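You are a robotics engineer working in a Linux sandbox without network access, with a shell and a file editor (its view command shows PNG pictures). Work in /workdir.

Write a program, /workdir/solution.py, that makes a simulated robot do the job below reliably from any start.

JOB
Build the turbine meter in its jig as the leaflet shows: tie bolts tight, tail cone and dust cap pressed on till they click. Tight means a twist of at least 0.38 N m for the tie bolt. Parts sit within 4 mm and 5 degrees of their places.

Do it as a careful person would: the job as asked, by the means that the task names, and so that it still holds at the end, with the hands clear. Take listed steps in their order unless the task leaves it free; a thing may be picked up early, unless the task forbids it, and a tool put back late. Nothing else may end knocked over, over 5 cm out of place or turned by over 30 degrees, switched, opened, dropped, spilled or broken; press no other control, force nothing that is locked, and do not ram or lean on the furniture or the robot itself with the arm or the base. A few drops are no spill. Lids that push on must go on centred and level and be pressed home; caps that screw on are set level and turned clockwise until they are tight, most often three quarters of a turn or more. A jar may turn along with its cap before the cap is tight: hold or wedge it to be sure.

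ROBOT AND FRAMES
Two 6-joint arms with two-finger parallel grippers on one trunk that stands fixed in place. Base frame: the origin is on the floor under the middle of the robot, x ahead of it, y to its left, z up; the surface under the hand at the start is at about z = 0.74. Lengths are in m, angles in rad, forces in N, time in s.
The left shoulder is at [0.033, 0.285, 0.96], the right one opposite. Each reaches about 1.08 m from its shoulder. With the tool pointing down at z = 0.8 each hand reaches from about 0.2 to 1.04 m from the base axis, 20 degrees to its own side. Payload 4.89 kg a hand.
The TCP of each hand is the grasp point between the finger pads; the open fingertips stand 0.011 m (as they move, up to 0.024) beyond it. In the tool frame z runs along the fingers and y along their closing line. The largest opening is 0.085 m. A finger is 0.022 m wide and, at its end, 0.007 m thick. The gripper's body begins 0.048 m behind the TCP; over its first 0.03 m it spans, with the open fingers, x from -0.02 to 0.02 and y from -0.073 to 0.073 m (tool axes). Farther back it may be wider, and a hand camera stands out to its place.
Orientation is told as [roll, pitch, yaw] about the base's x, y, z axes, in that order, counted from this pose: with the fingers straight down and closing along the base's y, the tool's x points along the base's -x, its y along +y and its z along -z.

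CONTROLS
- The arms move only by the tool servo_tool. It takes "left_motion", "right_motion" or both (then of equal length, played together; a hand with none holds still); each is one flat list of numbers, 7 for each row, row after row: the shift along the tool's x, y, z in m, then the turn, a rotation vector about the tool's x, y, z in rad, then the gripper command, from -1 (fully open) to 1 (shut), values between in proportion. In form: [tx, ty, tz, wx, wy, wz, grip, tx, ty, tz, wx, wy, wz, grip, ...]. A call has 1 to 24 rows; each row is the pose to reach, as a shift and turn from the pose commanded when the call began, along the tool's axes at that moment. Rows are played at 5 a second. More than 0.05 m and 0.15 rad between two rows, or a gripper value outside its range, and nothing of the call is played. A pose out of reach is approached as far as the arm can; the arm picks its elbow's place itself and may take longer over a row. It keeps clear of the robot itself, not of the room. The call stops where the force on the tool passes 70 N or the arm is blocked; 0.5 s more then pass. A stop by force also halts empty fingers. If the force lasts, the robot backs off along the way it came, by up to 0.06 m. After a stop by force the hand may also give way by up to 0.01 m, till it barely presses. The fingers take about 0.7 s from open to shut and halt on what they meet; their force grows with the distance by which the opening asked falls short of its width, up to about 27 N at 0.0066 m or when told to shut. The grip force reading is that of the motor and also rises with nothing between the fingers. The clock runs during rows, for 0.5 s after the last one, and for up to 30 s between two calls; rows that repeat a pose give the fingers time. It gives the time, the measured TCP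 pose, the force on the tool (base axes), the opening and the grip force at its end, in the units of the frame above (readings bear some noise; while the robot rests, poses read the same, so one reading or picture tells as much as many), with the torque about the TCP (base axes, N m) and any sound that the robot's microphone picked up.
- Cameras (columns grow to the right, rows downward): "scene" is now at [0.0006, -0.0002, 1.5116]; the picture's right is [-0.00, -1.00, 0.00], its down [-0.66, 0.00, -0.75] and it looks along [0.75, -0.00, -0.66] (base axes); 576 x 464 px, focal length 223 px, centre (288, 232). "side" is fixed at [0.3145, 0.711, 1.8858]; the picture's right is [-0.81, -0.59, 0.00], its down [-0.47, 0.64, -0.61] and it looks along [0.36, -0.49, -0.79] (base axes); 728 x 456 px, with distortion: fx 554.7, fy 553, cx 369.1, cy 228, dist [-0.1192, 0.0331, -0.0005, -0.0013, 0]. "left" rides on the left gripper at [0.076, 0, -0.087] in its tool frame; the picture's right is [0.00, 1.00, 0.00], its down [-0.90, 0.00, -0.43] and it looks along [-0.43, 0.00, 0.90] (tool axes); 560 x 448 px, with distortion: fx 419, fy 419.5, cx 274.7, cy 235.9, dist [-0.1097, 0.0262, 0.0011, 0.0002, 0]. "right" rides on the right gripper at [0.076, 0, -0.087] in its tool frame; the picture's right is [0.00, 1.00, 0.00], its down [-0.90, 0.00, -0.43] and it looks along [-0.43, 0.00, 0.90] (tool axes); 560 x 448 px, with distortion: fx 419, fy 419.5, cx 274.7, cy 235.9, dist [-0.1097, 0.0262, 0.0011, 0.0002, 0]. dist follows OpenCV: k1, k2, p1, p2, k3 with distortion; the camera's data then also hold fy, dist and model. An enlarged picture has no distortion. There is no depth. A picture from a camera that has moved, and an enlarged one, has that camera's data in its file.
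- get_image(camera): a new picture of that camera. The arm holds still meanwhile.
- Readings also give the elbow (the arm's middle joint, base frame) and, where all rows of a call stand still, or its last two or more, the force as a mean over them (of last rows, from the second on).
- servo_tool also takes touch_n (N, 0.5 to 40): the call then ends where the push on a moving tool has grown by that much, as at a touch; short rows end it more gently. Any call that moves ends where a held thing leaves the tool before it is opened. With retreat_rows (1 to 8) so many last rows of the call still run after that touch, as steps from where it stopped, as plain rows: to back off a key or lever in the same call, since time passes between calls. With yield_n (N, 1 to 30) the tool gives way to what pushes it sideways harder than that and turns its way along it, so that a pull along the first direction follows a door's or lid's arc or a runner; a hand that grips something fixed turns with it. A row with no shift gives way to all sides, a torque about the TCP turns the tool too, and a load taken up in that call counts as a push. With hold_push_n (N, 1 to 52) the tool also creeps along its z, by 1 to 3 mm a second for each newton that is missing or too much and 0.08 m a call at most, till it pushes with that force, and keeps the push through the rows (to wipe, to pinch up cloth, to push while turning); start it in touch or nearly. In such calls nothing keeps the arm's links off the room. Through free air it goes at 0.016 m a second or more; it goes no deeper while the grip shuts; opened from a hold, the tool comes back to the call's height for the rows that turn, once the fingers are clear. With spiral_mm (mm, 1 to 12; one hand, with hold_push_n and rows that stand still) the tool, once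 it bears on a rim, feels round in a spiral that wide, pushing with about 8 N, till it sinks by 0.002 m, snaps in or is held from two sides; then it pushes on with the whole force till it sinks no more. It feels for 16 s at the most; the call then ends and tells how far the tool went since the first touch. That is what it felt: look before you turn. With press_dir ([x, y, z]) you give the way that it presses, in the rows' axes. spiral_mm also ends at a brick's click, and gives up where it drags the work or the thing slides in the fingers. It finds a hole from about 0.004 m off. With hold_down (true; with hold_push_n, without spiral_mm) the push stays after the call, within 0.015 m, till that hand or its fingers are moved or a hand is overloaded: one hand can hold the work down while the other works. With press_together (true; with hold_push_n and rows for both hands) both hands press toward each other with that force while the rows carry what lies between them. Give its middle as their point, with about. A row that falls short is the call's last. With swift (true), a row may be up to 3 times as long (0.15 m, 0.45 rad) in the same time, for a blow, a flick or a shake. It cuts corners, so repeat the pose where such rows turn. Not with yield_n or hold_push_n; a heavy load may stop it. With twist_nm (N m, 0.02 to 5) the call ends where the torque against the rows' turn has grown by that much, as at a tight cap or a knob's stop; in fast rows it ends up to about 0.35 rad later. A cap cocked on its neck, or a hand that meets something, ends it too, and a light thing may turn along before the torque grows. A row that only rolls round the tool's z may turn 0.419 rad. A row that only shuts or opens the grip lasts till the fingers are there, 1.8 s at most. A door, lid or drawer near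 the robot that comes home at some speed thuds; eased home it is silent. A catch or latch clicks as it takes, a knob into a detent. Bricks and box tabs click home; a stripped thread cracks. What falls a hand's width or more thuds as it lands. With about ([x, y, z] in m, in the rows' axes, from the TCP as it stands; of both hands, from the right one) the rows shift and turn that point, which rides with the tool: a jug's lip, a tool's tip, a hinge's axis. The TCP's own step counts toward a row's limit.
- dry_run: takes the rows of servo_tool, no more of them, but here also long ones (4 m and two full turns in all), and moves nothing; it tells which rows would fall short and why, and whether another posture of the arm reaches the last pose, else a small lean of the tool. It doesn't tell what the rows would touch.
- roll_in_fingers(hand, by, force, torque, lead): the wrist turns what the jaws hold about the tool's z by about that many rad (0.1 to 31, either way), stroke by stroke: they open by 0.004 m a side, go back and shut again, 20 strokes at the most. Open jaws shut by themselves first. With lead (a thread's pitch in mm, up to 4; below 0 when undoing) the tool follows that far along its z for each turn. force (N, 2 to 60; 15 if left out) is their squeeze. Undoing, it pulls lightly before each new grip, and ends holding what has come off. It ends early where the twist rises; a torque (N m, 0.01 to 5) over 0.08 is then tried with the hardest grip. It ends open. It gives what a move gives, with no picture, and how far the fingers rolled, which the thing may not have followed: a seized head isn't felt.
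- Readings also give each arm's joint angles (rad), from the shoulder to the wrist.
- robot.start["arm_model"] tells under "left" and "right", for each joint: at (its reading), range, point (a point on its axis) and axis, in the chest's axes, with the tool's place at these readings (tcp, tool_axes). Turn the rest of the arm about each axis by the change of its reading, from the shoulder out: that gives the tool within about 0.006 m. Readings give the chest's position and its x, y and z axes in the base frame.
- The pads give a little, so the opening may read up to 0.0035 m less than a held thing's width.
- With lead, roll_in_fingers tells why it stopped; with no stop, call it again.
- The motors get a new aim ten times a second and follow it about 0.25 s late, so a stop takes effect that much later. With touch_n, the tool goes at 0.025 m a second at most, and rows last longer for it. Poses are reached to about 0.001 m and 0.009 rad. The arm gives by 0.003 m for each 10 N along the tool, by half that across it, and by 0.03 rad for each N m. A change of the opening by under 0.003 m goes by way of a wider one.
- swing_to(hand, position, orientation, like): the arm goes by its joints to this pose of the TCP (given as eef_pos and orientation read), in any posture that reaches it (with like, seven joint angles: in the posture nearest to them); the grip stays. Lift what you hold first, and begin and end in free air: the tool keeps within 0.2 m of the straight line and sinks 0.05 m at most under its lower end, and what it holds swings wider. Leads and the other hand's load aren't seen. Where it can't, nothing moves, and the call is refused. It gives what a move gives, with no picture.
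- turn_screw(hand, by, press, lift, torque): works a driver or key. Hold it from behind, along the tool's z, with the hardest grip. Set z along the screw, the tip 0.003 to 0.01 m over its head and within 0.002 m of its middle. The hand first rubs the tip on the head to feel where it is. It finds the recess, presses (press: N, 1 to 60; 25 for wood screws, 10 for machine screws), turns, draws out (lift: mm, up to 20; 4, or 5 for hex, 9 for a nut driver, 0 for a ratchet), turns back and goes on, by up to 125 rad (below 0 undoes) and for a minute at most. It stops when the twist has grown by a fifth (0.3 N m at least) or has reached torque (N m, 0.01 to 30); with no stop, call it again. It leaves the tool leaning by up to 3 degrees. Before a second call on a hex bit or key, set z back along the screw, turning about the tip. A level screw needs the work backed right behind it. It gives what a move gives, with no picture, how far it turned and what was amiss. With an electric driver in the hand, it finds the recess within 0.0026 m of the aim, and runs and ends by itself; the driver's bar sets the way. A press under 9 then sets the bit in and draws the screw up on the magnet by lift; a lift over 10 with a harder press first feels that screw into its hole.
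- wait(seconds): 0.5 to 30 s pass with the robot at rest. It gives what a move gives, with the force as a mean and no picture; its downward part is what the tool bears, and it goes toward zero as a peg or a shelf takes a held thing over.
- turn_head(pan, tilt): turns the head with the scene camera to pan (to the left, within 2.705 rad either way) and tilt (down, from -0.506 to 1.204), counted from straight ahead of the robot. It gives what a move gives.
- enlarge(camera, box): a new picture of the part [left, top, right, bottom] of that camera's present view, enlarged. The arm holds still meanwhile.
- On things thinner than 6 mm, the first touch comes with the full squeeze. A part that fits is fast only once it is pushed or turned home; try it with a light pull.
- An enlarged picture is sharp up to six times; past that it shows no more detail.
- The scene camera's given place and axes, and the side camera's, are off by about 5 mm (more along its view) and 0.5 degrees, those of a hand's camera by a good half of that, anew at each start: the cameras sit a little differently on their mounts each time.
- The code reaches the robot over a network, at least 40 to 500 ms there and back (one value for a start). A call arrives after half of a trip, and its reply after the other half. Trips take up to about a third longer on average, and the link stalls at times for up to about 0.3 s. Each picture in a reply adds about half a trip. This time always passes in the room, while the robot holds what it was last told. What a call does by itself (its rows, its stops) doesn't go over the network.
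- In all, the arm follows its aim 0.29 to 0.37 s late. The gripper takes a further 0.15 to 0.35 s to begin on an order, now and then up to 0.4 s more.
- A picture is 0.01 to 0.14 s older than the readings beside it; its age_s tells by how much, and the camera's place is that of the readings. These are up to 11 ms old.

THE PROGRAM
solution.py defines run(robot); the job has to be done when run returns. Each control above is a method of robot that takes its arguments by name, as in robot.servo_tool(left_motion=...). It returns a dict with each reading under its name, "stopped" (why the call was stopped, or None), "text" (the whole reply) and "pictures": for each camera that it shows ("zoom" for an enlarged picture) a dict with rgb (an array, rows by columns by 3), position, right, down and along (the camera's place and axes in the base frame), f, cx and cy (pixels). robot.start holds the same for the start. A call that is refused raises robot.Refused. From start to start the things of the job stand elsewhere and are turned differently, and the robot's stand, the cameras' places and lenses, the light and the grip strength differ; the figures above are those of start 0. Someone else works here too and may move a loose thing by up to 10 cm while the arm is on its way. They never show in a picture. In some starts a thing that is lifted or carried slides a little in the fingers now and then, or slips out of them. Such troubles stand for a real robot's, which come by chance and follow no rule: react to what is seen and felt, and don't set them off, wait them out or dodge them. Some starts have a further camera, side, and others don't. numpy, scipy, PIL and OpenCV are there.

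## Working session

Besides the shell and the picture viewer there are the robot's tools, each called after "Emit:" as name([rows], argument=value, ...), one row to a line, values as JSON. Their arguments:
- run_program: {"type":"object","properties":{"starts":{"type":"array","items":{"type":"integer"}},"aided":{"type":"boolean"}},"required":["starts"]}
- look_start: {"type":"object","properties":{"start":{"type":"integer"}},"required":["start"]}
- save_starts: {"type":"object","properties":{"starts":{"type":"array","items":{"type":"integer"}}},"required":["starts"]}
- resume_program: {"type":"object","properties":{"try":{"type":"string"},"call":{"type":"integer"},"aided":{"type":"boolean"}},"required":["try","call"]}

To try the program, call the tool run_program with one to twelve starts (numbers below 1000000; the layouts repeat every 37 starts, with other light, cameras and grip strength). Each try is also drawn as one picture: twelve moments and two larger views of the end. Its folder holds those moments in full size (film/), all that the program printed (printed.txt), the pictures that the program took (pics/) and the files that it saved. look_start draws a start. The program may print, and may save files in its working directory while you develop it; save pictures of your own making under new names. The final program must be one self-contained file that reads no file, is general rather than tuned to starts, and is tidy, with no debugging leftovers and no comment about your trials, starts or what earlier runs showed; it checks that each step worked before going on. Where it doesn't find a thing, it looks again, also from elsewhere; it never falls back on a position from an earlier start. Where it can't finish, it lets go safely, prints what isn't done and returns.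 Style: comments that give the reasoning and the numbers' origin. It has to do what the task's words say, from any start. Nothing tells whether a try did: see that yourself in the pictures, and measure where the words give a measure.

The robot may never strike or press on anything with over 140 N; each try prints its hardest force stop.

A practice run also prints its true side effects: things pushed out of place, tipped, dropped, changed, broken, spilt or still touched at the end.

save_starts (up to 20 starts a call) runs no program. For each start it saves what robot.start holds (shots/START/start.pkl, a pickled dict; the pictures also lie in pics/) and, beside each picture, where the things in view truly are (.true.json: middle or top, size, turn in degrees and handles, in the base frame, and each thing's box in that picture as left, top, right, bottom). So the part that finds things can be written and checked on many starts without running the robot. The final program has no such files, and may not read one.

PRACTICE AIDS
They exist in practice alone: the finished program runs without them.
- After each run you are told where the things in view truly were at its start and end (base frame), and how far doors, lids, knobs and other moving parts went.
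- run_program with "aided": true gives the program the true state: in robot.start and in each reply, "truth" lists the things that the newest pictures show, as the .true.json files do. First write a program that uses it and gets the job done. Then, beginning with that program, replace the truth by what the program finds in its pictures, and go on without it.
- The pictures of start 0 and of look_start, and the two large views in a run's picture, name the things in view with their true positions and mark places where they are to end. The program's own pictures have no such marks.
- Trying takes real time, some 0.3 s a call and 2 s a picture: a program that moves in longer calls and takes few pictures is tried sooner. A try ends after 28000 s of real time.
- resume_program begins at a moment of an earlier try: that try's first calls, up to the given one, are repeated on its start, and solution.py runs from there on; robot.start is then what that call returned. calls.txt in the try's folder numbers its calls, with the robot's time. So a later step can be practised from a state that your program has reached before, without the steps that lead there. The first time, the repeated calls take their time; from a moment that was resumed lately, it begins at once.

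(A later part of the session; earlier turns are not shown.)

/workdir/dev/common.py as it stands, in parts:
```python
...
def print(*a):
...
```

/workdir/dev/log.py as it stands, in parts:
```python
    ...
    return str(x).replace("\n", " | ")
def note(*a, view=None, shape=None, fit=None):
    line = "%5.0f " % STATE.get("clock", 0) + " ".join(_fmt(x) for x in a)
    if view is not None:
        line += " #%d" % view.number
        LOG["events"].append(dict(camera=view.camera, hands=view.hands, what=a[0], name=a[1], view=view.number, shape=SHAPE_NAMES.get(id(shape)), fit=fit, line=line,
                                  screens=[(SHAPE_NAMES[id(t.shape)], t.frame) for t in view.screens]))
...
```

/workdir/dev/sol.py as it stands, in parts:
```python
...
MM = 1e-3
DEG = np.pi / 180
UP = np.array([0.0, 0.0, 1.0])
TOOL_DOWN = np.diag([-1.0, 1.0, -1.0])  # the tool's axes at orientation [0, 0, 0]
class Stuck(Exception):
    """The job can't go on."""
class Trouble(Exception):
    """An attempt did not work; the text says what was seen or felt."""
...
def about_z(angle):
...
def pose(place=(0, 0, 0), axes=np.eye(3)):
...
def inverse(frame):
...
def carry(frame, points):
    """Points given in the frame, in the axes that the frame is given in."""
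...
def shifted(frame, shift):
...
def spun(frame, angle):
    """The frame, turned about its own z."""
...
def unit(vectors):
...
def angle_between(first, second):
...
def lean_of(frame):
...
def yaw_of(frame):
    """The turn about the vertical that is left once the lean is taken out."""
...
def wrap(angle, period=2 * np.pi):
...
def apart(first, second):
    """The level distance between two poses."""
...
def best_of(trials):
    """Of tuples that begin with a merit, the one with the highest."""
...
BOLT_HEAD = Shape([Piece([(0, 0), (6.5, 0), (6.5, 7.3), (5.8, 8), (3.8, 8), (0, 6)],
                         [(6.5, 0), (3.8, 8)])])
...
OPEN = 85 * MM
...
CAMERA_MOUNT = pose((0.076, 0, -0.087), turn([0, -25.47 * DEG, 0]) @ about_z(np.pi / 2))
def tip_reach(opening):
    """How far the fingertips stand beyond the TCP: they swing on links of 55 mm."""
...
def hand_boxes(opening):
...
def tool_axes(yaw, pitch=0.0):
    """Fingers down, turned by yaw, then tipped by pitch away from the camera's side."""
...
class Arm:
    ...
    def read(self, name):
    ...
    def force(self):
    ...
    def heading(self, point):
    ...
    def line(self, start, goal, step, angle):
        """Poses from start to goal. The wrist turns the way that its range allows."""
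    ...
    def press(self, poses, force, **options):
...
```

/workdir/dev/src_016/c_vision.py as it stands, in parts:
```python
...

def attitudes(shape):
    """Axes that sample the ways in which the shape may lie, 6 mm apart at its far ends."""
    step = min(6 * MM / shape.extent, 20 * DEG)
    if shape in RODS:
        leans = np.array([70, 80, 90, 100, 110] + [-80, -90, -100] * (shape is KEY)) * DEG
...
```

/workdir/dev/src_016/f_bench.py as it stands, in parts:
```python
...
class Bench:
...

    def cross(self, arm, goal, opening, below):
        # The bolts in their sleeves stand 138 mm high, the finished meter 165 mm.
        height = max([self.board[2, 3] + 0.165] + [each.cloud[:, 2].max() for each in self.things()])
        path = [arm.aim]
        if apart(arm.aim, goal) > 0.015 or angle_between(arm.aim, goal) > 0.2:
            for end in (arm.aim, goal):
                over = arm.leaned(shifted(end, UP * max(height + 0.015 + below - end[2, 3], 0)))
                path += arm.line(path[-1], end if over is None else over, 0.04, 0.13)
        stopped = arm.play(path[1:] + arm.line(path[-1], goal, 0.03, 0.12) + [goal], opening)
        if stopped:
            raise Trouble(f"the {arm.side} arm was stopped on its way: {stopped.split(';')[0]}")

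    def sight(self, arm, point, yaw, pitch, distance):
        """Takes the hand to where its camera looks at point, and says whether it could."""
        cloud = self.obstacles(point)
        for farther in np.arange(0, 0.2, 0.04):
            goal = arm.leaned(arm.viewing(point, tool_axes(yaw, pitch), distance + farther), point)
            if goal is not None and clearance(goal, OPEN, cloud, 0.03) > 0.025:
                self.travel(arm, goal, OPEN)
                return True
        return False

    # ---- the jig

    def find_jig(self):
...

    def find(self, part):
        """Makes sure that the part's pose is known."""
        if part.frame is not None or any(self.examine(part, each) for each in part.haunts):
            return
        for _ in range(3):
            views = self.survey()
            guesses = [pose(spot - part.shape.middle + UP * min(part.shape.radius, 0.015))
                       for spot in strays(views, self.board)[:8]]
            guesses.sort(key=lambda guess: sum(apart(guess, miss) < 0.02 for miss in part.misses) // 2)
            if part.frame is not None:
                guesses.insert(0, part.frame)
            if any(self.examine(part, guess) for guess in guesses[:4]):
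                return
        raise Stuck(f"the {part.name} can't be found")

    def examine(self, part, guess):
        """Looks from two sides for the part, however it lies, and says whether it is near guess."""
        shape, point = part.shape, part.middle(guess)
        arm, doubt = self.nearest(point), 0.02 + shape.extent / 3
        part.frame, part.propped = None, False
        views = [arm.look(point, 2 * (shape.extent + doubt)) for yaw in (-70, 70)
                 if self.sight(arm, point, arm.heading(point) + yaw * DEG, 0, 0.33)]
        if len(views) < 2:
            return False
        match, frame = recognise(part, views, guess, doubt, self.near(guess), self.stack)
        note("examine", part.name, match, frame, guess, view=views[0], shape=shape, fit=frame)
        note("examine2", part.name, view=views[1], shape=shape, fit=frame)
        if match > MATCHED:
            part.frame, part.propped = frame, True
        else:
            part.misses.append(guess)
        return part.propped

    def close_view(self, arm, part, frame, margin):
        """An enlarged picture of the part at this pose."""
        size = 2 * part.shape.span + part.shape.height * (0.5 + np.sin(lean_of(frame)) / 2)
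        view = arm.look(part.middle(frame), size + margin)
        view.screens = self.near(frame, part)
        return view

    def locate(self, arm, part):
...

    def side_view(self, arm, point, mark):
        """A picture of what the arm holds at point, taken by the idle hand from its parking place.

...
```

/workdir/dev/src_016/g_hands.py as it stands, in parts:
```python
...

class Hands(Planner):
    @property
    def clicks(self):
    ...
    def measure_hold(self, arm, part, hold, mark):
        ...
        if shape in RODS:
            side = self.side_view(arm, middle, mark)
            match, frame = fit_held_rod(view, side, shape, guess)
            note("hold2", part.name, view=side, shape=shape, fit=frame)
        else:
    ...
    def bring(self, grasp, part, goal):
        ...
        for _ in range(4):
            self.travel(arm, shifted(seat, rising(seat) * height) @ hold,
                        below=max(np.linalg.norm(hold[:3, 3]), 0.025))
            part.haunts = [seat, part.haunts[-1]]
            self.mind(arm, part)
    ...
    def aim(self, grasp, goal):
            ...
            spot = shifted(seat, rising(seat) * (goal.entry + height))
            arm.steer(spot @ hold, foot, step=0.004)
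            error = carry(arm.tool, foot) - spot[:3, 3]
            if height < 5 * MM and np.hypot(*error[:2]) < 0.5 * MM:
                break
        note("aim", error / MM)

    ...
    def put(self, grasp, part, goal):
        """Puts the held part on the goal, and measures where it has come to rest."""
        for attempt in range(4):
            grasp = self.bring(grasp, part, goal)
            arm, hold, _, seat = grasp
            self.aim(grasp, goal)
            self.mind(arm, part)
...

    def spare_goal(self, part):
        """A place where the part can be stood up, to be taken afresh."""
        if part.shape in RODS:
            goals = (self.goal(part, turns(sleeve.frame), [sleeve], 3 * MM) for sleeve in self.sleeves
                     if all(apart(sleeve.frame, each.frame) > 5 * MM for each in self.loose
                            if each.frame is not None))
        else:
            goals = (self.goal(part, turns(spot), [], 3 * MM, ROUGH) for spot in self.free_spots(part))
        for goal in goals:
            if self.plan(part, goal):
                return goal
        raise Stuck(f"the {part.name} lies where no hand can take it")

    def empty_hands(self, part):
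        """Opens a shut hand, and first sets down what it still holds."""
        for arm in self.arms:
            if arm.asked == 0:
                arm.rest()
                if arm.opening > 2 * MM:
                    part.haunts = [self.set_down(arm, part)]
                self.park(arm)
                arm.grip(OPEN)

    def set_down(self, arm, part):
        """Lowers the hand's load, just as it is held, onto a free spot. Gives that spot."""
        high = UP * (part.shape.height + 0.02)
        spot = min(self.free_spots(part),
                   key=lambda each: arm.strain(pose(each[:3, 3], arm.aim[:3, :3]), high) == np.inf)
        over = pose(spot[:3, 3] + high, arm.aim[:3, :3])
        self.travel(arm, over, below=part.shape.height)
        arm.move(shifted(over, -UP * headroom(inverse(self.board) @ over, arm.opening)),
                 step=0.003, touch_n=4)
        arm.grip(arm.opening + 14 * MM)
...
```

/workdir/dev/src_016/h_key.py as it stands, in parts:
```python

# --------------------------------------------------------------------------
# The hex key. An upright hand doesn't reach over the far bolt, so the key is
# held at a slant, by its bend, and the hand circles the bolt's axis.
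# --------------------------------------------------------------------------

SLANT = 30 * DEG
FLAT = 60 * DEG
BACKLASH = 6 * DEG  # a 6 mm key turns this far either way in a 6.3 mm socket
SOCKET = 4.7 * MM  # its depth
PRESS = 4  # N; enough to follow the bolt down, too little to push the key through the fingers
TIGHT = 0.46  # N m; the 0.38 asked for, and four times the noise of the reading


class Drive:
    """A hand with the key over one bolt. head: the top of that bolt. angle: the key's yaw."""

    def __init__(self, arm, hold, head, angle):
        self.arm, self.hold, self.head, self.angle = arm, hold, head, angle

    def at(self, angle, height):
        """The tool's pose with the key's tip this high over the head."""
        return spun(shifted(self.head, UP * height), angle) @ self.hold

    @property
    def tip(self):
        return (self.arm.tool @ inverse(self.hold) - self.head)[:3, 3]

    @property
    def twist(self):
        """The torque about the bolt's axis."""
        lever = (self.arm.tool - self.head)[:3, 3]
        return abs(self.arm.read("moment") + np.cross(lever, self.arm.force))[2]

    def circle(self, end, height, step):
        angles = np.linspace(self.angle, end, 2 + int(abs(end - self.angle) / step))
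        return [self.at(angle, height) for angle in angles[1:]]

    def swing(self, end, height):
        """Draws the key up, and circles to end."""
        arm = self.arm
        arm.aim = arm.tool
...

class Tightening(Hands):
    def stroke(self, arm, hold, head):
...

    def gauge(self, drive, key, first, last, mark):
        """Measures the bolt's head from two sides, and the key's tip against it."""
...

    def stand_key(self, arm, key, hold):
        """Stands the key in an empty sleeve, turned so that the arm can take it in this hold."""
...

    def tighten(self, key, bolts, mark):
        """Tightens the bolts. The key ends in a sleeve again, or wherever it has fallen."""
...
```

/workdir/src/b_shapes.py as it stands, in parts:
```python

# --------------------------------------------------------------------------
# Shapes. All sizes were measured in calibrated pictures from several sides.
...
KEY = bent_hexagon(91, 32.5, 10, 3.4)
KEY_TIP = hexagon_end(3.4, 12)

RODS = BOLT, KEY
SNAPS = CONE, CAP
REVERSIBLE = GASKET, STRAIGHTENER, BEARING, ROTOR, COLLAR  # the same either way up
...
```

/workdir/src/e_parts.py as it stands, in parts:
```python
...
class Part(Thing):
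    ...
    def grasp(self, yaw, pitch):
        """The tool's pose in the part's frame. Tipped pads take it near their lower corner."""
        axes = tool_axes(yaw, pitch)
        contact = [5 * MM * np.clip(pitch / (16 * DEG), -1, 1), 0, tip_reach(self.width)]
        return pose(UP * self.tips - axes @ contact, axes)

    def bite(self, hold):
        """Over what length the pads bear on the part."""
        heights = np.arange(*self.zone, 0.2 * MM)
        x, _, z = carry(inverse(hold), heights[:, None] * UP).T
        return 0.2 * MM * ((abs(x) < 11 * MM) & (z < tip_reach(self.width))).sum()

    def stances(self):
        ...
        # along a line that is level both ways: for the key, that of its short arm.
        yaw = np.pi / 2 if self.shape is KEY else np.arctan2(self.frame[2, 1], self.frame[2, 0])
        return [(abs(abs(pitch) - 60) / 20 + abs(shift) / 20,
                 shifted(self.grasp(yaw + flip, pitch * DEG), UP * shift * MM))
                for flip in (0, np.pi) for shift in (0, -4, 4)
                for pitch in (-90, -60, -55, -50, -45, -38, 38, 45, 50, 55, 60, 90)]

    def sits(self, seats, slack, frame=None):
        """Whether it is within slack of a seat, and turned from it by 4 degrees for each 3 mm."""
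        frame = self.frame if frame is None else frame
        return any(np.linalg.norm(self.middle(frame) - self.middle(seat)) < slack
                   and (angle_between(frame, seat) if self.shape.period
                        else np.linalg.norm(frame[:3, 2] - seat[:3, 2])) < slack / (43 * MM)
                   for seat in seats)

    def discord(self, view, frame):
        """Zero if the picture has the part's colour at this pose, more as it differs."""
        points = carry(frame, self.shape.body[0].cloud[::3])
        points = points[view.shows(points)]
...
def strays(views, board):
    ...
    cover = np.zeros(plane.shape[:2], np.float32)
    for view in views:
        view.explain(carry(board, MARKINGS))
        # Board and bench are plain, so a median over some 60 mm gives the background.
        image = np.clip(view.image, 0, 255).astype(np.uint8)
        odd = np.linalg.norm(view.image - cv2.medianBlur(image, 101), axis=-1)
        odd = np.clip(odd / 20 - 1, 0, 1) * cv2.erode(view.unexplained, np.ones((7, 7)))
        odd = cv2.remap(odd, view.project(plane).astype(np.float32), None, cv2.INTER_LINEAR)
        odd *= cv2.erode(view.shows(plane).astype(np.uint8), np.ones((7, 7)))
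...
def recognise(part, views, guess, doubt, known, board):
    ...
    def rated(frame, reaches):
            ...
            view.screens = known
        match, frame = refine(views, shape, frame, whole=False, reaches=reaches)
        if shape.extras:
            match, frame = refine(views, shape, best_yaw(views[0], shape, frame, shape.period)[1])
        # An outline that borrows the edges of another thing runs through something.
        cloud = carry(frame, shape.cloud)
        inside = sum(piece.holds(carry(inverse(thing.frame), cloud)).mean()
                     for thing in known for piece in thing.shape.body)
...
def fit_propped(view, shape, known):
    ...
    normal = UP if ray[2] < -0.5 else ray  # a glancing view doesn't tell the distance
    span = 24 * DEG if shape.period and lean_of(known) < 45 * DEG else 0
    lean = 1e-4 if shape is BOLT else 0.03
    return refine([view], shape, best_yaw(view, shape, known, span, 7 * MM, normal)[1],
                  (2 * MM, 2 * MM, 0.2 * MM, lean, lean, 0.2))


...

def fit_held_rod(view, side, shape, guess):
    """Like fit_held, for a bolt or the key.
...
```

View /workdir/pics/m.png

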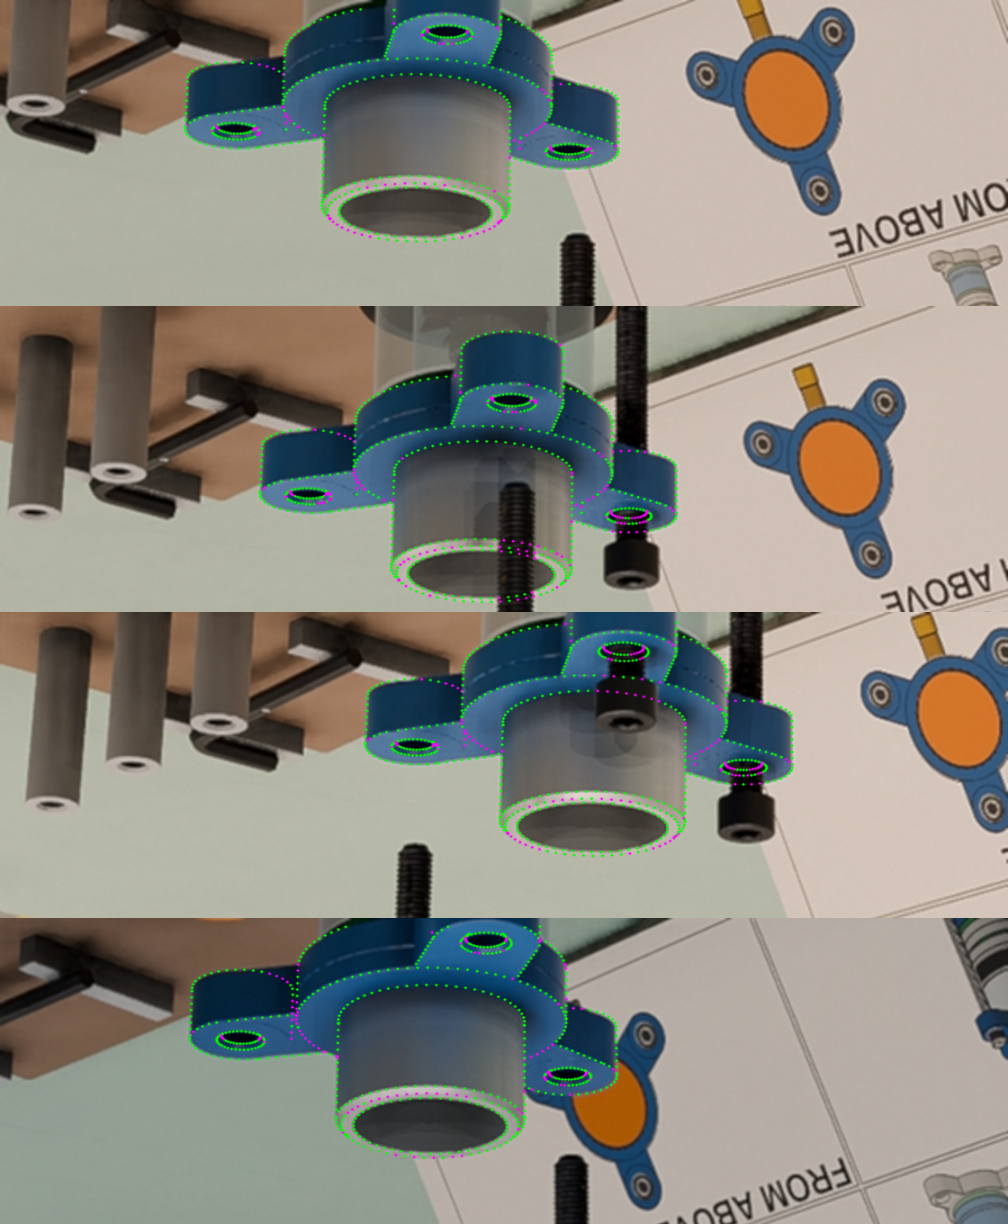

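```bash
cd /workdir && python3 - <<'EOF'
import re
def sub(path, old, new, count=1):
    s=open(path).read()
    assert s.count(old)>=1, (path, old[:60])
    assert count!=1 or s.count(old)==1, ('multi', path, old[:60])
    open(path,'w').write(s.replace(old,new))

# ---- shapes
sub('src/b_shapes.py', '''KEY_TIP = hexagon_end(3.4, 12)

RODS = BOLT, KEY
''', '''
# The rods, each with its lower end.
RODS = {BOLT: Shape([Piece([(0, 0), (2.8, 0), (3.75, 1), (3.75, 12), (0, 12)], [(3.4, 0.3)])],
                    blur=0.45),
        KEY: hexagon_end(3.4, 12)}
''')

# ---- vision
sub('src/c_vision.py', '''    """Axes that sample the ways in which the shape may lie, 6 mm apart at its far ends."""
    step = min(6 * MM / shape.extent, 20 * DEG)
''', '''    """Axes that sample the ways in which the shape may lie, 6 mm apart at its core's far ends."""
    step = min(6 * MM / np.hypot(shape.radius, shape.height / 2), 20 * DEG)
''')
sub('src/c_vision.py', '''def attitudes(shape):''', '''def rectify(view, shape, frame, doubt):
    """Shifts the view's camera till it shows the shape at this pose. Says whether it could."""
    axes = view.camera[:3, :3]
    seen = view.slide(shape, frame, doubt, grain=0.3 * MM, normal=axes[:, 2])[1]
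    match, seen = refine([view], shape, seen, [doubt] * 2 + [1e-5] * 4, axes)
    note("rectify", "mark", match, axes.T @ (seen - frame)[:3, 3] / MM, view=view, shape=shape, fit=seen)
    if match > 0.3:
        view.camera = shifted(view.camera, (frame - seen)[:3, 3])
    return match > 0.3


def attitudes(shape):''')

# ---- parts
sub('src/e_parts.py', '''        """The tool's pose in the part's frame. Tipped pads take it near their lower corner."""
        axes = tool_axes(yaw, pitch)
        contact = [5 * MM * np.clip(pitch / (16 * DEG), -1, 1), 0, tip_reach(self.width)]
        return pose(UP * self.tips - axes @ contact, axes)
''', '''        """The tool's pose in the part's frame.

        Tipped pads take it near their leading corner. Fingers that lie square to its axis
        go 6 mm past that, at the zone's middle; from below, they take the zone's other end.
        """
        axes, over = tool_axes(yaw, pitch), np.clip(abs(pitch) / (60 * DEG) - 1, 0, 1)
        contact = [5 * MM * np.clip(np.sin(2 * pitch) / 0.53, -1, 1), 0,
                   tip_reach(self.width) - 12 * MM * min(over, 1 - over)]
        return pose(UP * (self.tips + over * (self.zone.sum() - 2 * self.tips)) - axes @ contact, axes)
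''')
sub('src/e_parts.py', '''        yaw = np.pi / 2 if self.shape is KEY else np.arctan2(self.frame[2, 1], self.frame[2, 0])
        return [(abs(abs(pitch) - 60) / 20 + abs(shift) / 20,
                 shifted(self.grasp(yaw + flip, pitch * DEG), UP * shift * MM))
                for flip in (0, np.pi) for shift in (0, -4, 4)
                for pitch in (-90, -60, -55, -50, -45, -38, 38, 45, 50, 55, 60, 90)]
''', '''        yaw = np.pi / 2 if self.shape is KEY else np.arctan2(self.frame[2, 1], self.frame[2, 0])
        flips = range(0, 360, 30 if lean_of(self.frame) > 160 * DEG else 180)
        return [(abs(pitch - 60) / 20 + abs(shift) / 20,
                 shifted(self.grasp(yaw + flip * DEG, sign * pitch * DEG), UP * shift * MM))
                for flip in flips for shift in (0, -4, 4)
                for sign in (-1, 1) for pitch in (38, 45, 50, 55, 60, 90, 120, 135, 145)]

    def laid(self, spot, heading):
        """Its poses lying at the spot, with its top within 40 degrees of this heading."""
        ways = [self.frame]
        if lean_of(self.frame) > 135 * DEG:
            ways = turns(pose(axes=ALONG_X), self.shape.period)
        ways = [about_z(heading + yaw * DEG - np.arctan2(way[1, 2], way[0, 2])) @ way[:3, :3]
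                for way in ways for yaw in range(-40, 41, 20)]
        return [pose(spot - axes @ self.shape.middle * [1, 1, 0]
                     - UP * (self.shape.cloud @ axes[2]).min(), axes) for axes in ways]
''')
sub('src/e_parts.py', '''        match, frame = refine(views, shape, frame, whole=False, reaches=reaches)
        if shape.extras:
            match, frame = refine(views, shape, best_yaw(views[0], shape, frame, shape.period)[1])
        # An outline that borrows the edges of another thing runs through something.
        cloud = carry(frame, shape.cloud)
''', '''        match, frame = refine(views, shape, frame, whole=False, reaches=reaches)
        # An outline that borrows the edges of another thing runs through something.
        cloud = carry(frame, np.vstack([piece.cloud for piece in shape.body]))
''')
sub('src/e_parts.py', '''    for view in views:
        view.screens = known
    return merit, frame
''', '''    for view in views:
        view.screens = known
    if shape.extras:
        frame = best_of(refine(views, shape, best_yaw(view, shape, frame, shape.period)[1])
                        for view in views)[1]
    return merit, frame
''')
sub('src/e_parts.py', '''    span = 24 * DEG if shape.period and lean_of(known) < 45 * DEG else 0
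    lean = 1e-4 if shape is BOLT else 0.03
    return refine([view], shape, best_yaw(view, shape, known, span, 7 * MM, normal)[1],
                  (2 * MM, 2 * MM, 0.2 * MM, lean, lean, 0.2))
''', '''    standing = lean_of(known) < 45 * DEG
    span = 24 * DEG if shape.period and standing else 0
    # Seen from above, a standing rod would match anywhere along itself.
    doubt, lean = (2.5 * MM, 1e-4) if shape in RODS and standing else (7 * MM, 0.03)
    return refine([view], shape, best_yaw(view, shape, known, span, doubt, normal)[1],
                  (2 * MM, 2 * MM, 0.2 * MM, lean, lean, 0.2))
''')
s=open('src/e_parts.py').read()
s=s[:s.index('def fit_held_rod(')]+'''def find_tip(views, rod, frame):
    """Finds a held rod's lower end in two views. Gives the match, and the rod's pose moved there.

    The rod may have slid up in the fingers, or down till they were at the top of its zone.
    """
    shape, slides = RODS[rod.shape], np.arange(10 * MM, rod.tips - rod.zone[1], -5 * MM)
    match, frame = best_of(sighted(views, shape, frame @ pose(UP * slid), 4 * MM, 0.25 * MM)
                           for slid in slides)
    return match, refine(views, shape, frame, [2 * MM] * 3 + [1e-4] * 3)[1]


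def fit_held_rod(view, side, rod, guess):
    """Like fit_held, for a bolt or the key.

    The hand's own camera lies in the plane of the pads, so how a rod lies in that plane shows
    only in the view from the side. Its place along its axis shows only at its end.
    """
    shape, views, axes = rod.shape, [view, side], view.tool[:3, :3]
    frame = best_of(side.slide(shape, pivoted(view, guess, angle * DEG), 4 * MM, True, 0.3 * MM, axes[:, 1])
                    for angle in range(-24, 25))[1]
    slack = 3 * MM, 1.5 * MM, 1 * MM, 0.02, 0.1, 0.1
    frame = refine(views, shape, frame, slack, axes, reaches=COARSE_TO_FINE[:3])[1]

    def level_with(other):
        return frame @ pose(UP * (inverse(frame) @ other)[2, 3])

    return refine(views, shape, level_with(find_tip(views, rod, level_with(guess))[1]), slack, axes)
'''
open('src/e_parts.py','w').write(s)

# ---- bench
s=open('src/f_bench.py').read()
a=s.index('    def cross(self'); b=s.index('    def sight(self')
s=s[:a]+'''    def cross(self, arm, goal, opening, below):
        # An empty hand stays over the bolts and the finished meter (165 mm). A loaded one keeps
        # just over the loose parts (60 mm) where it can, so that what slips doesn't fall far.
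        floor = self.board[2, 3] + (0.165 if arm.asked else 0.06)
        cloud = np.vstack([thing.cloud[::5] for thing in self.things()] + [self.board[:3, 3]])

        def raised(tool):
            # The hand's body ends 0.1 m from the TCP, and beyond that even a flat wrist rises.
            aside = np.maximum(np.hypot(*(cloud - tool[:3, 3])[:, :2].T) - 0.1, 0)
            height = max(floor, (cloud[:, 2] - aside / 2).max()) + 0.015 + below
            tool = shifted(tool, UP * max(height - tool[2, 3], 0))
            leaned = arm.leaned(tool)
            return tool if leaned is None else leaned

        path = [arm.aim]
        if apart(arm.aim, goal) > 0.015 or angle_between(arm.aim, goal) > 0.2:
            path += arm.line(arm.aim, raised(arm.aim), 0.04, 0.13)
            for tool in arm.line(path[-1], raised(goal), 0.035, 0.12):
                path += arm.line(path[-1], raised(tool), 0.048, 0.145)
        stopped = arm.play(path[1:] + arm.line(path[-1], goal, 0.03, 0.12) + [goal], opening)
        if stopped:
            raise Trouble(f"the {arm.side} arm was stopped on its way: {stopped.split(';')[0]}")

'''+s[b:]
a=s.index('    def find(self, part)'); b=s.index('    def close_view(')
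s=s[:a]+'''    def find(self, part):
        """Makes sure that the part's pose is known."""
        def misses(frame):
            return sum(apart(frame, miss) < 0.02 for miss in part.misses)

        if part.frame is not None or any(self.examine(part, each) for each in part.haunts):
            return
        for _ in range(3):
            views = self.survey()
            if part.frame is not None and not misses(part.frame):
                return
            guesses = [pose(spot - part.shape.middle + UP * min(part.shape.radius, 0.015))
                       for spot in strays(views, self.board)[:8]]
            guesses.sort(key=lambda guess: misses(guess) // 2)
            if part.frame is not None:
                guesses.insert(0, part.frame)
            if any(self.examine(part, guess) for guess in guesses[:4]):
                return
        raise Stuck(f"the {part.name} can't be found")

    def examine(self, part, guess):
        """Looks from two sides for the part, however it lies, and says whether it is near guess.

        A true find rates 0.5 to 0.9, a false one mostly under 0.25. While there is doubt, it
        looks again from other sides.
        """
        part.frame, part.propped = None, False
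        doubt, frame, finds = 0.02 + part.shape.extent / 3, guess, []
        for yaws in ((-70, 70), (-20, 110), (20, -110)):
            point = part.middle(frame)
            arm = self.nearest(point)
            views = [arm.look(point, 2 * (part.shape.extent + doubt)) for yaw in yaws
                     if self.sight(arm, point, arm.heading(point) + yaw * DEG, 0, 0.33)]
            if len(views) == 2:
                before = frame
                merit, frame = recognise(part, views, frame, doubt, self.near(frame), self.board)
                note("examine", part.name, merit, frame, before, view=views[0], shape=part.shape, fit=frame, guess=before)
                note("examine2", part.name, view=views[1], shape=part.shape, fit=frame)
                finds.append((merit, frame))
                if not 0.25 < merit < 0.75:
                    break
        if finds and (finds[-1][0] > 0.75 or np.mean([merit for merit, _ in finds]) > 0.5):
            part.frame, part.propped = best_of(finds)[1], True
        else:
            part.misses.append(guess)
        return part.propped

'''+s[b:]
s=s.replace('''                before = frame
''','''                note("#", before := frame)
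''')
a=s.index('    def side_view(self'); b=s.index('# ------',a)
s=s[:a]+'''    def side_view(self, arm, point, size, mark):
        """A picture of what the arm holds at point, taken by the idle hand from its parking place.

        That far off, the camera's aim errs by some mm. The mark, whose place is known, sets it right.
        """
        other = self.other(arm)
        x, y, z = point - other.park[:3, 3]
        pitch = min(np.arctan2(np.hypot(x, y), -z) - 25 * DEG, 40 * DEG)
        goal = pose(other.park[:3, 3], tool_axes(np.arctan2(y, x), pitch))
        if angle_between(other.aim, goal) > 0.15 or other.asked < OPEN:
            other.move(goal, OPEN)
        top = carry(mark.frame, UP * mark.shape.height)
        view = other.look((point + top) / 2, size + np.linalg.norm(point - top) / 2)
        view.hands.append((arm.tool, hand_boxes(arm.opening)))
        return self.marked(view, mark, 0.012)

    def marked(self, view, mark, doubt):
        """The view, set right by the mark."""
        view.screens = self.near(mark.frame, mark)
        rectify(view, mark.shape, mark.frame, doubt)
        view.screens.append(mark)
        return view


'''+s[b:]
open('src/f_bench.py','w').write(s)

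# ---- hands
sub('src/g_hands.py', '''            side = self.side_view(arm, middle, mark)
            match, frame = fit_held_rod(view, side, shape, guess)
''', '''            side = self.side_view(arm, middle, 0.135, mark)
            match, frame = fit_held_rod(self.marked(view, mark, 2 * MM), side, part, guess)
''')
sub('src/g_hands.py', '''            self.travel(arm, shifted(seat, rising(seat) * height) @ hold,
                        below=max(np.linalg.norm(hold[:3, 3]), 0.025))
''', '''            over, load = shifted(seat, rising(seat) * height) @ hold, carry(inverse(hold), part.shape.cloud)
            self.travel(arm, over, below=max(0.025, -(load @ np.c_[arm.aim[2, :3], over[2, :3]]).min()))
''')
sub('src/g_hands.py', '''        for attempt in range(4):
            grasp = self.bring(grasp, part, goal)
            arm, hold, _, seat = grasp
''', '''        for attempt, aside in enumerate(PROBES):
            grasp = self.bring(grasp, part, goal)
            grasp = grasp._replace(hold=shifted(grasp.hold, aside))
            arm, hold, _, seat = grasp
''')
sub('src/g_hands.py', '''class Hands(Planner):
''', '''# Where to aim after each miss: twice as measured, then round that by what the pictures may err.
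PROBES = np.array([(0, 0, 0), (0, 0, 0), (1, 0, 0), (-1, 0, 0), (0, 1, 0), (0, -1, 0)]) * 0.7 * MM


class Hands(Planner):
''')
sub('src/g_hands.py', '''            arm.steer(spot @ hold, foot, step=0.004)
''', '''            if arm.steer(spot @ hold, foot, step=0.004, touch_n=8):
                break
''')
s=open('src/g_hands.py').read()
s=s.replace('''        note("aim", error / MM)''','''        note("aim", (carry(arm.tool, foot) - spot[:3, 3]) / MM, arm.reply["stopped"])''')
a=s.index('    def spare_goal(self'); b=s.index('    def set_down(self')
s=s[:a]+'''    def spare_goal(self, part):
        """A place where the part can be stood up, or else laid better, to be taken afresh."""
        spots = self.free_spots(part)
        if part.shape in RODS:
            places = [(turns(sleeve.frame), [sleeve], 6 * MM) for sleeve in self.sleeves
                      if all(apart(sleeve.frame, each.frame) > 5 * MM for each in self.things(*self.sleeves))]
        else:
            places = [(turns(spot), [], ROUGH) for spot in spots]
        if lean_of(part.frame) > 45 * DEG:
            places += [(part.laid(spot, self.nearest(spot).heading(spot) + np.pi), [], ROUGH)
                       for spot in np.array(spots)[:, :3, 3]]
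        for seats, host, slack in places:
            goal = self.goal(part, seats, host, 3 * MM, slack)
            if self.plan(part, goal):
                return goal
        raise Stuck(f"the {part.name} lies where no hand can take it")

    def empty_hands(self, part):
        """Opens a shut hand, and first sets down what it still holds."""
        for arm in self.arms:
            if arm.asked == 0:
                arm.rest()
                if arm.opening > 2 * MM:
                    part.haunts = [self.set_down(arm, part)]
                elif all(apart(arm.tool, each) > 0.03 for each in part.haunts):
                    # The arm stopped as the part left it, so that may lie right below.
                    part.haunts.insert(0, pose((*arm.tool[:2, 3], self.board[2, 3])))
                    del part.haunts[1:]
                self.park(arm)
                arm.grip(OPEN)

'''+s[b:]
s=s.replace('''                    part.haunts.insert(0, pose((*arm.tool[:2, 3], self.board[2, 3])))
                    del part.haunts[1:]
''','''                    part.haunts = [pose((*arm.tool[:2, 3], self.board[2, 3]))]
''')
open('src/g_hands.py','w').write(s)
sub('dev/log.py','def note(*a, view=None, shape=None, fit=None):\n','def note(*a, view=None, shape=None, fit=None, guess=None):\n    if a[0] == "#": return\n')
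sub('dev/log.py','fit=fit, line=line,','fit=fit, line=line, guess=guess,')
EOF
grep -n "def park" -A4 src/f_bench.py
```

```text
55:    def park(self, arm):
56-        if apart(arm.aim, arm.park) > 0.01:
57-            self.cross(arm, arm.park, None, 0.025)
58-
59-    def cross(self, arm, goal, opening, below):
```

```bash
cd /workdir && python3 - <<'EOF'
s=open('src/g_hands.py').read()
old='''                elif all(apart(arm.tool, each) > 0.03 for each in part.haunts):'''
new='''                elif all(apart(arm.tool, pose(part.middle(each))) > 0.04 for each in part.haunts):'''
assert old in s
open('src/g_hands.py','w').write(s.replace(old,new))
s=open('src/h_key.py').read()
tail=s[s.index('    def stand_key(self'):s.index('    def tighten(self')]
stroke=s[s.index('class Tightening('):s.index('    def gauge(self')]
new='''

# --------------------------------------------------------------------------
# The hex key. An upright hand doesn't reach over the far bolt, so the key is
# held at a slant, by its bend, and the hand circles the bolt's axis.
# --------------------------------------------------------------------------

SLANT = 30 * DEG
FLAT = 60 * DEG
BACKLASH = 6 * DEG  # a 6 mm key turns this far either way in a 6.3 mm socket
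SOCKET = 4.7 * MM  # its depth
PRESS = 4  # N; enough to follow the bolt down, too little to push the key through the fingers
TIGHT = 0.42  # N m; the 0.38 asked for, and twice the noise of the reading
PULL = 0.48  # N m; what is aimed at. A grip of 23 N gives way at about 0.5


class Drive:
    """A hand with the key over a bolt. head: the top of that bolt. angle: the key's yaw."""

    def __init__(self, arm, hold):
        self.arm, self.hold = arm, hold
        self.head, self.angle = None, 0.0

    def at(self, angle, height):
        """The tool's pose with the key's tip this high over the head."""
        return spun(shifted(self.head, UP * height), angle) @ self.hold

    @property
    def tip(self):
        return (self.arm.tool @ inverse(self.hold) - self.head)[:3, 3]

    @property
    def twist(self):
        """The torque about the bolt's axis."""
        lever = (self.arm.tool - self.head)[:3, 3]
        return abs(self.arm.read("moment") + np.cross(lever, self.arm.force))[2]

    def circle(self, end, height, step):
        angles = np.linspace(self.angle, end, 2 + int(abs(end - self.angle) / step))
        return [self.at(angle, height) for angle in angles[1:]]

    def swing(self, end):
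        """Draws the key up, and circles to end."""
        arm, path = self.arm, self.circle(end, ABOVE, 0.14)
        if self.tip[2] < ABOVE / 2:
            arm.aim, rise = arm.tool, UP * (ABOVE - self.tip[2])
            path = [shifted(arm.aim, rise * share) for share in (0.15, 0.5, 1)] + path
        else:
            path = arm.line(arm.aim, self.at(self.angle, ABOVE), 0.02, 0.1) + path
        stopped = arm.play(path + path[-1:])
        if stopped:
            raise Trouble(f"the key was stopped over the bolt: {stopped.split(';')[0]}")
        self.angle = end

    def touch(self):
        """Steers the tip to just over the head, and lowers it from there till it bears."""
        arm, tip = self.arm, inverse(self.hold)[:3, 3]
        for height in np.array([5, 1.5, 1.5, 1.5]) * MM:
            if arm.steer(self.at(self.angle, height), tip, step=0.004, touch_n=PRESS):
                return
            if height < 2 * MM and np.hypot(*self.tip[:2]) < 0.3 * MM:
                break
        arm.steer(self.at(self.angle, -6 * MM), tip, step=0.7 * MM, touch_n=3)

    def run(self, end, step):
        """Turns on to end, pressing, so that the key drops in once its flats meet the socket's.

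        Says whether the twist rose before that.
        """
        while self.angle > end + 2 * DEG:
            height = self.tip[2]
            self.arm.aim = self.at(self.angle, height)
            path = self.circle(max(end, self.angle - 22 * step), height, step)  # one call's worth
            stopped = self.arm.press(path, PRESS, twist_nm=0.15)
            self.angle += wrap(yaw_of(self.arm.tool @ inverse(self.hold)) - self.angle)
            if stopped:
                return True
        return False

    def pull_tight(self, end):
        """Goes on in small steps, then eases off. Gives the highest twist that was read at rest."""
        arm, height = self.arm, self.tip[2] - 1 * MM
        most = 0.0
        # Too much twist would pry the fingers apart.
        while most < PULL and self.angle > end and arm.opening < 10 * MM:
            self.angle -= 3 * DEG
            arm.play([self.at(self.angle, height)] * 3)
            note("pull", self.angle / DEG, self.twist, arm.opening / MM, arm.force, self.tip / MM)
            # With a force to the side, the twist might come from the hand's meeting something.
            most = max(most, self.twist * (np.hypot(*arm.force[:2]) < 8))
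        for _ in range(12):
            if self.twist > 0.08:
                self.angle += 4 * DEG
                arm.play([self.at(self.angle, height)] * 2)
                note("ease", self.angle / DEG, self.twist, arm.opening / MM)
        return most


'''+stroke+'''    def gauge(self, drive, key, bolt, flange):
        """Measures the bolt's head, and the key's tip against it. Says whether both were seen."""
        arm, spot = drive.arm, drive.head[:3, 3] + UP * ABOVE / 2
        head, bolt.frame = shifted(drive.head, -UP * BOLT_HEAD.height), None
        own, side = arm.look(spot, 0.055), self.side_view(arm, spot, 0.085, flange)
        own.screens = [flange]
        # The head sinks with each stroke, but the flange's hole keeps it from going aside.
        head = own.slide(BOLT_HEAD, head, 3 * MM, True, 0.2 * MM, unit(own.camera[:3, 2] * [1, 1, 0]))[1]
        head = refine([own, side], BOLT_HEAD, head, [1 * MM] * 3 + [1e-4] * 3,
                      reaches=np.r_[2 * MM, 1.5 * MM, COARSE_TO_FINE])[1]
        note("head", "bolt", (head - drive.head)[:3, 3] / MM + [0, 0, 8], inverse(self.board) @ head)
        seen = [rectify(view, BOLT_HEAD, head, 1 * MM) for view in (own, side)][0]
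        if seen:
            drive.head = shifted(head, UP * BOLT_HEAD.height)
        bolt.frame = shifted(drive.head, -UP * BOLT.height)
        guess = own.tool @ inverse(drive.hold)
        match, tip = find_tip([own, side], key, guess)
        note("tip2", "key", view=side, shape=RODS[KEY], fit=tip)
        note("tip", "key", match, (inverse(guess) @ tip)[:3, 3] / MM, view=own, shape=RODS[KEY], fit=tip)
        if match > 0.48:  # true finds rate 0.55 to 0.75
            # The key has slid along its axis, or turned between the pads.
            axis = unit(carry(guess, UP * drive.hold[2, 3]) - tip[:3, 3])
            drive.hold = inverse(pose(tip[:3, 3], swing(guess[:3, 2], axis) @ guess[:3, :3])) @ own.tool
        return seen and match > 0.48

    def parallax(self, drive, angle):
        """How differently the two hand cameras see the key's tip at this angle; 0.6 is plenty."""
        eyes = drive.at(angle, ABOVE) @ CAMERA_MOUNT, shifted(self.other(drive.arm).park, UP * 0.09)
        return min(np.linalg.norm(np.cross(*(unit((eye - drive.head)[:3, 3]) for eye in eyes))), 0.6)

    def screw_down(self, drive, key, bolt, flange, wanted):
        """Turns the bolt till it is tight. Gives False if the key must first be taken afresh.

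        wanted: the hold in which the key's short arm lies between the pads.
        """
        arm, drive.head = drive.arm, pose(carry(bolt.frame, UP * BOLT.height))
        first, last = self.stroke(arm, drive.hold, drive.head)
        note("stroke", arm.side, first / DEG, (first - last) / DEG)
        if first - last < FLAT:
            raise Stuck("no hand can swing the key over a bolt")
        stations = sorted(first - np.radians([0, 20, 40, 60]), key=lambda a: -self.parallax(drive, a))
        drive.angle, misses = stations[0], 0
        self.travel(arm, drive.at(drive.angle, ABOVE), below=0.1)
        for _ in range(45):  # the bolt has six turns to go, or 34 of the shortest strokes
            self.mind(arm, key)
            for station in stations[:3]:
                if drive.angle != station or drive.tip[2] < ABOVE / 2:
                    drive.swing(station)
                if self.gauge(drive, key, bolt, flange):
                    break
            else:
                return False
            note("grip is", (drive.hold - wanted)[:3, 3] / MM, angle_between(drive.hold, wanted) / DEG)
            if (np.linalg.norm((drive.hold - wanted)[:3, 3]) > 8 * MM
                    or angle_between(drive.hold, wanted) > 8 * DEG):
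                return False
            key.haunts = [spun(shifted(drive.head, -UP * SOCKET), first)]
            # A stroke lowers the head by under 1 mm. The turning slows as it nears its lug.
            ending = (drive.head - flange.frame)[2, 3] < 12 * MM + BOLT_HEAD.height + 2 * MM
            drive.head = shifted(drive.head, PROBES[misses % len(PROBES)])
            if drive.angle != first:
                drive.swing(first)
            drive.touch()
            note("set", drive.tip / MM)
            twist = drive.pull_tight(last) if drive.run(last, 0.08 if ending else 0.135) else 0.0
            note("run", "IN" if drive.tip[2] < -SOCKET / 2 else "out", ending, (first - drive.angle) / DEG, drive.tip / MM, arm.force, twist)
            if ending and twist > TIGHT:
                drive.swing(drive.angle)
                return True
            misses += drive.tip[2] > -SOCKET / 2
        raise Stuck("a tie bolt doesn't get tight")

'''+tail+'''    def tighten(self, key, bolts, flange):
        """Tightens the bolts. The key ends in a sleeve again, or wherever it has fallen."""
        hold = shifted(key.grasp(np.pi, SLANT), UP * 4 * MM)
        heads = [pose(carry(bolt.frame, UP * BOLT.height)) for bolt in bolts]
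        sleeve = self.sleeves[1].frame @ pose((0, 0, 0.15), TOOL_DOWN)
        # The arm whose shortest stroke is the longest, provided it gets at the sleeves.
        arm = max(self.workers, key=lambda each: (each.leaned(sleeve, most=SLANT) is not None,
                  min(np.subtract(*self.stroke(each, hold, head)) for head in heads),
                  each is self.nearest(sleeve[:3, 3])))
        todo = list(bolts)
        for _ in range(12):
            try:
                goal = self.stand_key(arm, key, hold)
                grasp = self.pick(key, goal, [(0, hold)])
                drive = Drive(arm, grasp.hold)
                while todo and self.screw_down(drive, key, todo[0], flange, hold):
                    todo.pop(0)
                self.put(grasp._replace(hold=drive.hold), key, goal)
            except Trouble as trouble:
                print(trouble)
                note("TROUBLE", trouble)
            if not todo:
                return
        raise Stuck("the key doesn't stay in the hand")
'''
open('src/h_key.py','w').write(new)
EOF
dev/build.sh; cat dev/fake.py
```

```text
"""Offline: plan all steps from the true layout, to check the planner."""
from dv import *
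import sol
sol.note=lambda *a,**k:None
class R: pass
def job_for(s):
    r=R(); r.start=pickle.load(open('/workdir/shots/%d/start.pkl'%s,'rb')); j=Job(r)
    j.board=pickle.load(open('/workdir/runs/008_start%d/log.pkl'%s,'rb'))['board']
    j.workers=[a for a in j.arms if np.hypot(*(j.board[:3,3]-a.shoulder)[:2])<0.97]
    for p,T in zip(j.loose,pickle.load(open('/workdir/dev/layout%d.pkl'%s,'rb'))): p.frame=T
    j.furnish()
    return j
def tell(part,g):
    if g is None: return part.name[-5:]+' NONE'
    return '%s %s%.0f%s'%(part.name[-4:],g.arm.side[0],np.arcsin(-g.hold[2,0])/DEG,' narrow' if g.opening-part.width<0.01 else '')
if __name__=='__main__':
  for s in map(int,sys.argv[1:]):
    j=job_for(s); out=[]; t0=time.time()
    def deliver(part,seats,host,drop=0.0,slack=EXACT):
        goal=j.goal(part,seats,host,drop,slack); g=j.plan(part,goal)
        out.append(tell(part,g)); part.frame=g.seat if g else seats[0]
    j.deliver=deliver; j.empty_hands=lambda p:None
    def pick(part,goal,stances=None):
        g=j.plan(part,goal,stances); out.append('top '+tell(part,g)); return g
    def screw_down(arm,hold,key,bolt,mark):
        a,b=j.stroke(arm,hold,pose(carry(bolt.frame,UP*BOLT.height))); out.append('%.0f'%((a-b)/DEG)); return hold
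    j.pick=pick; j.screw_down=screw_down; j.put=lambda *a:None
    for what,step in j.steps()[2:]: step()
    print(s,'%.0fs'%(time.time()-t0),'|'.join(out),flush=True)
```

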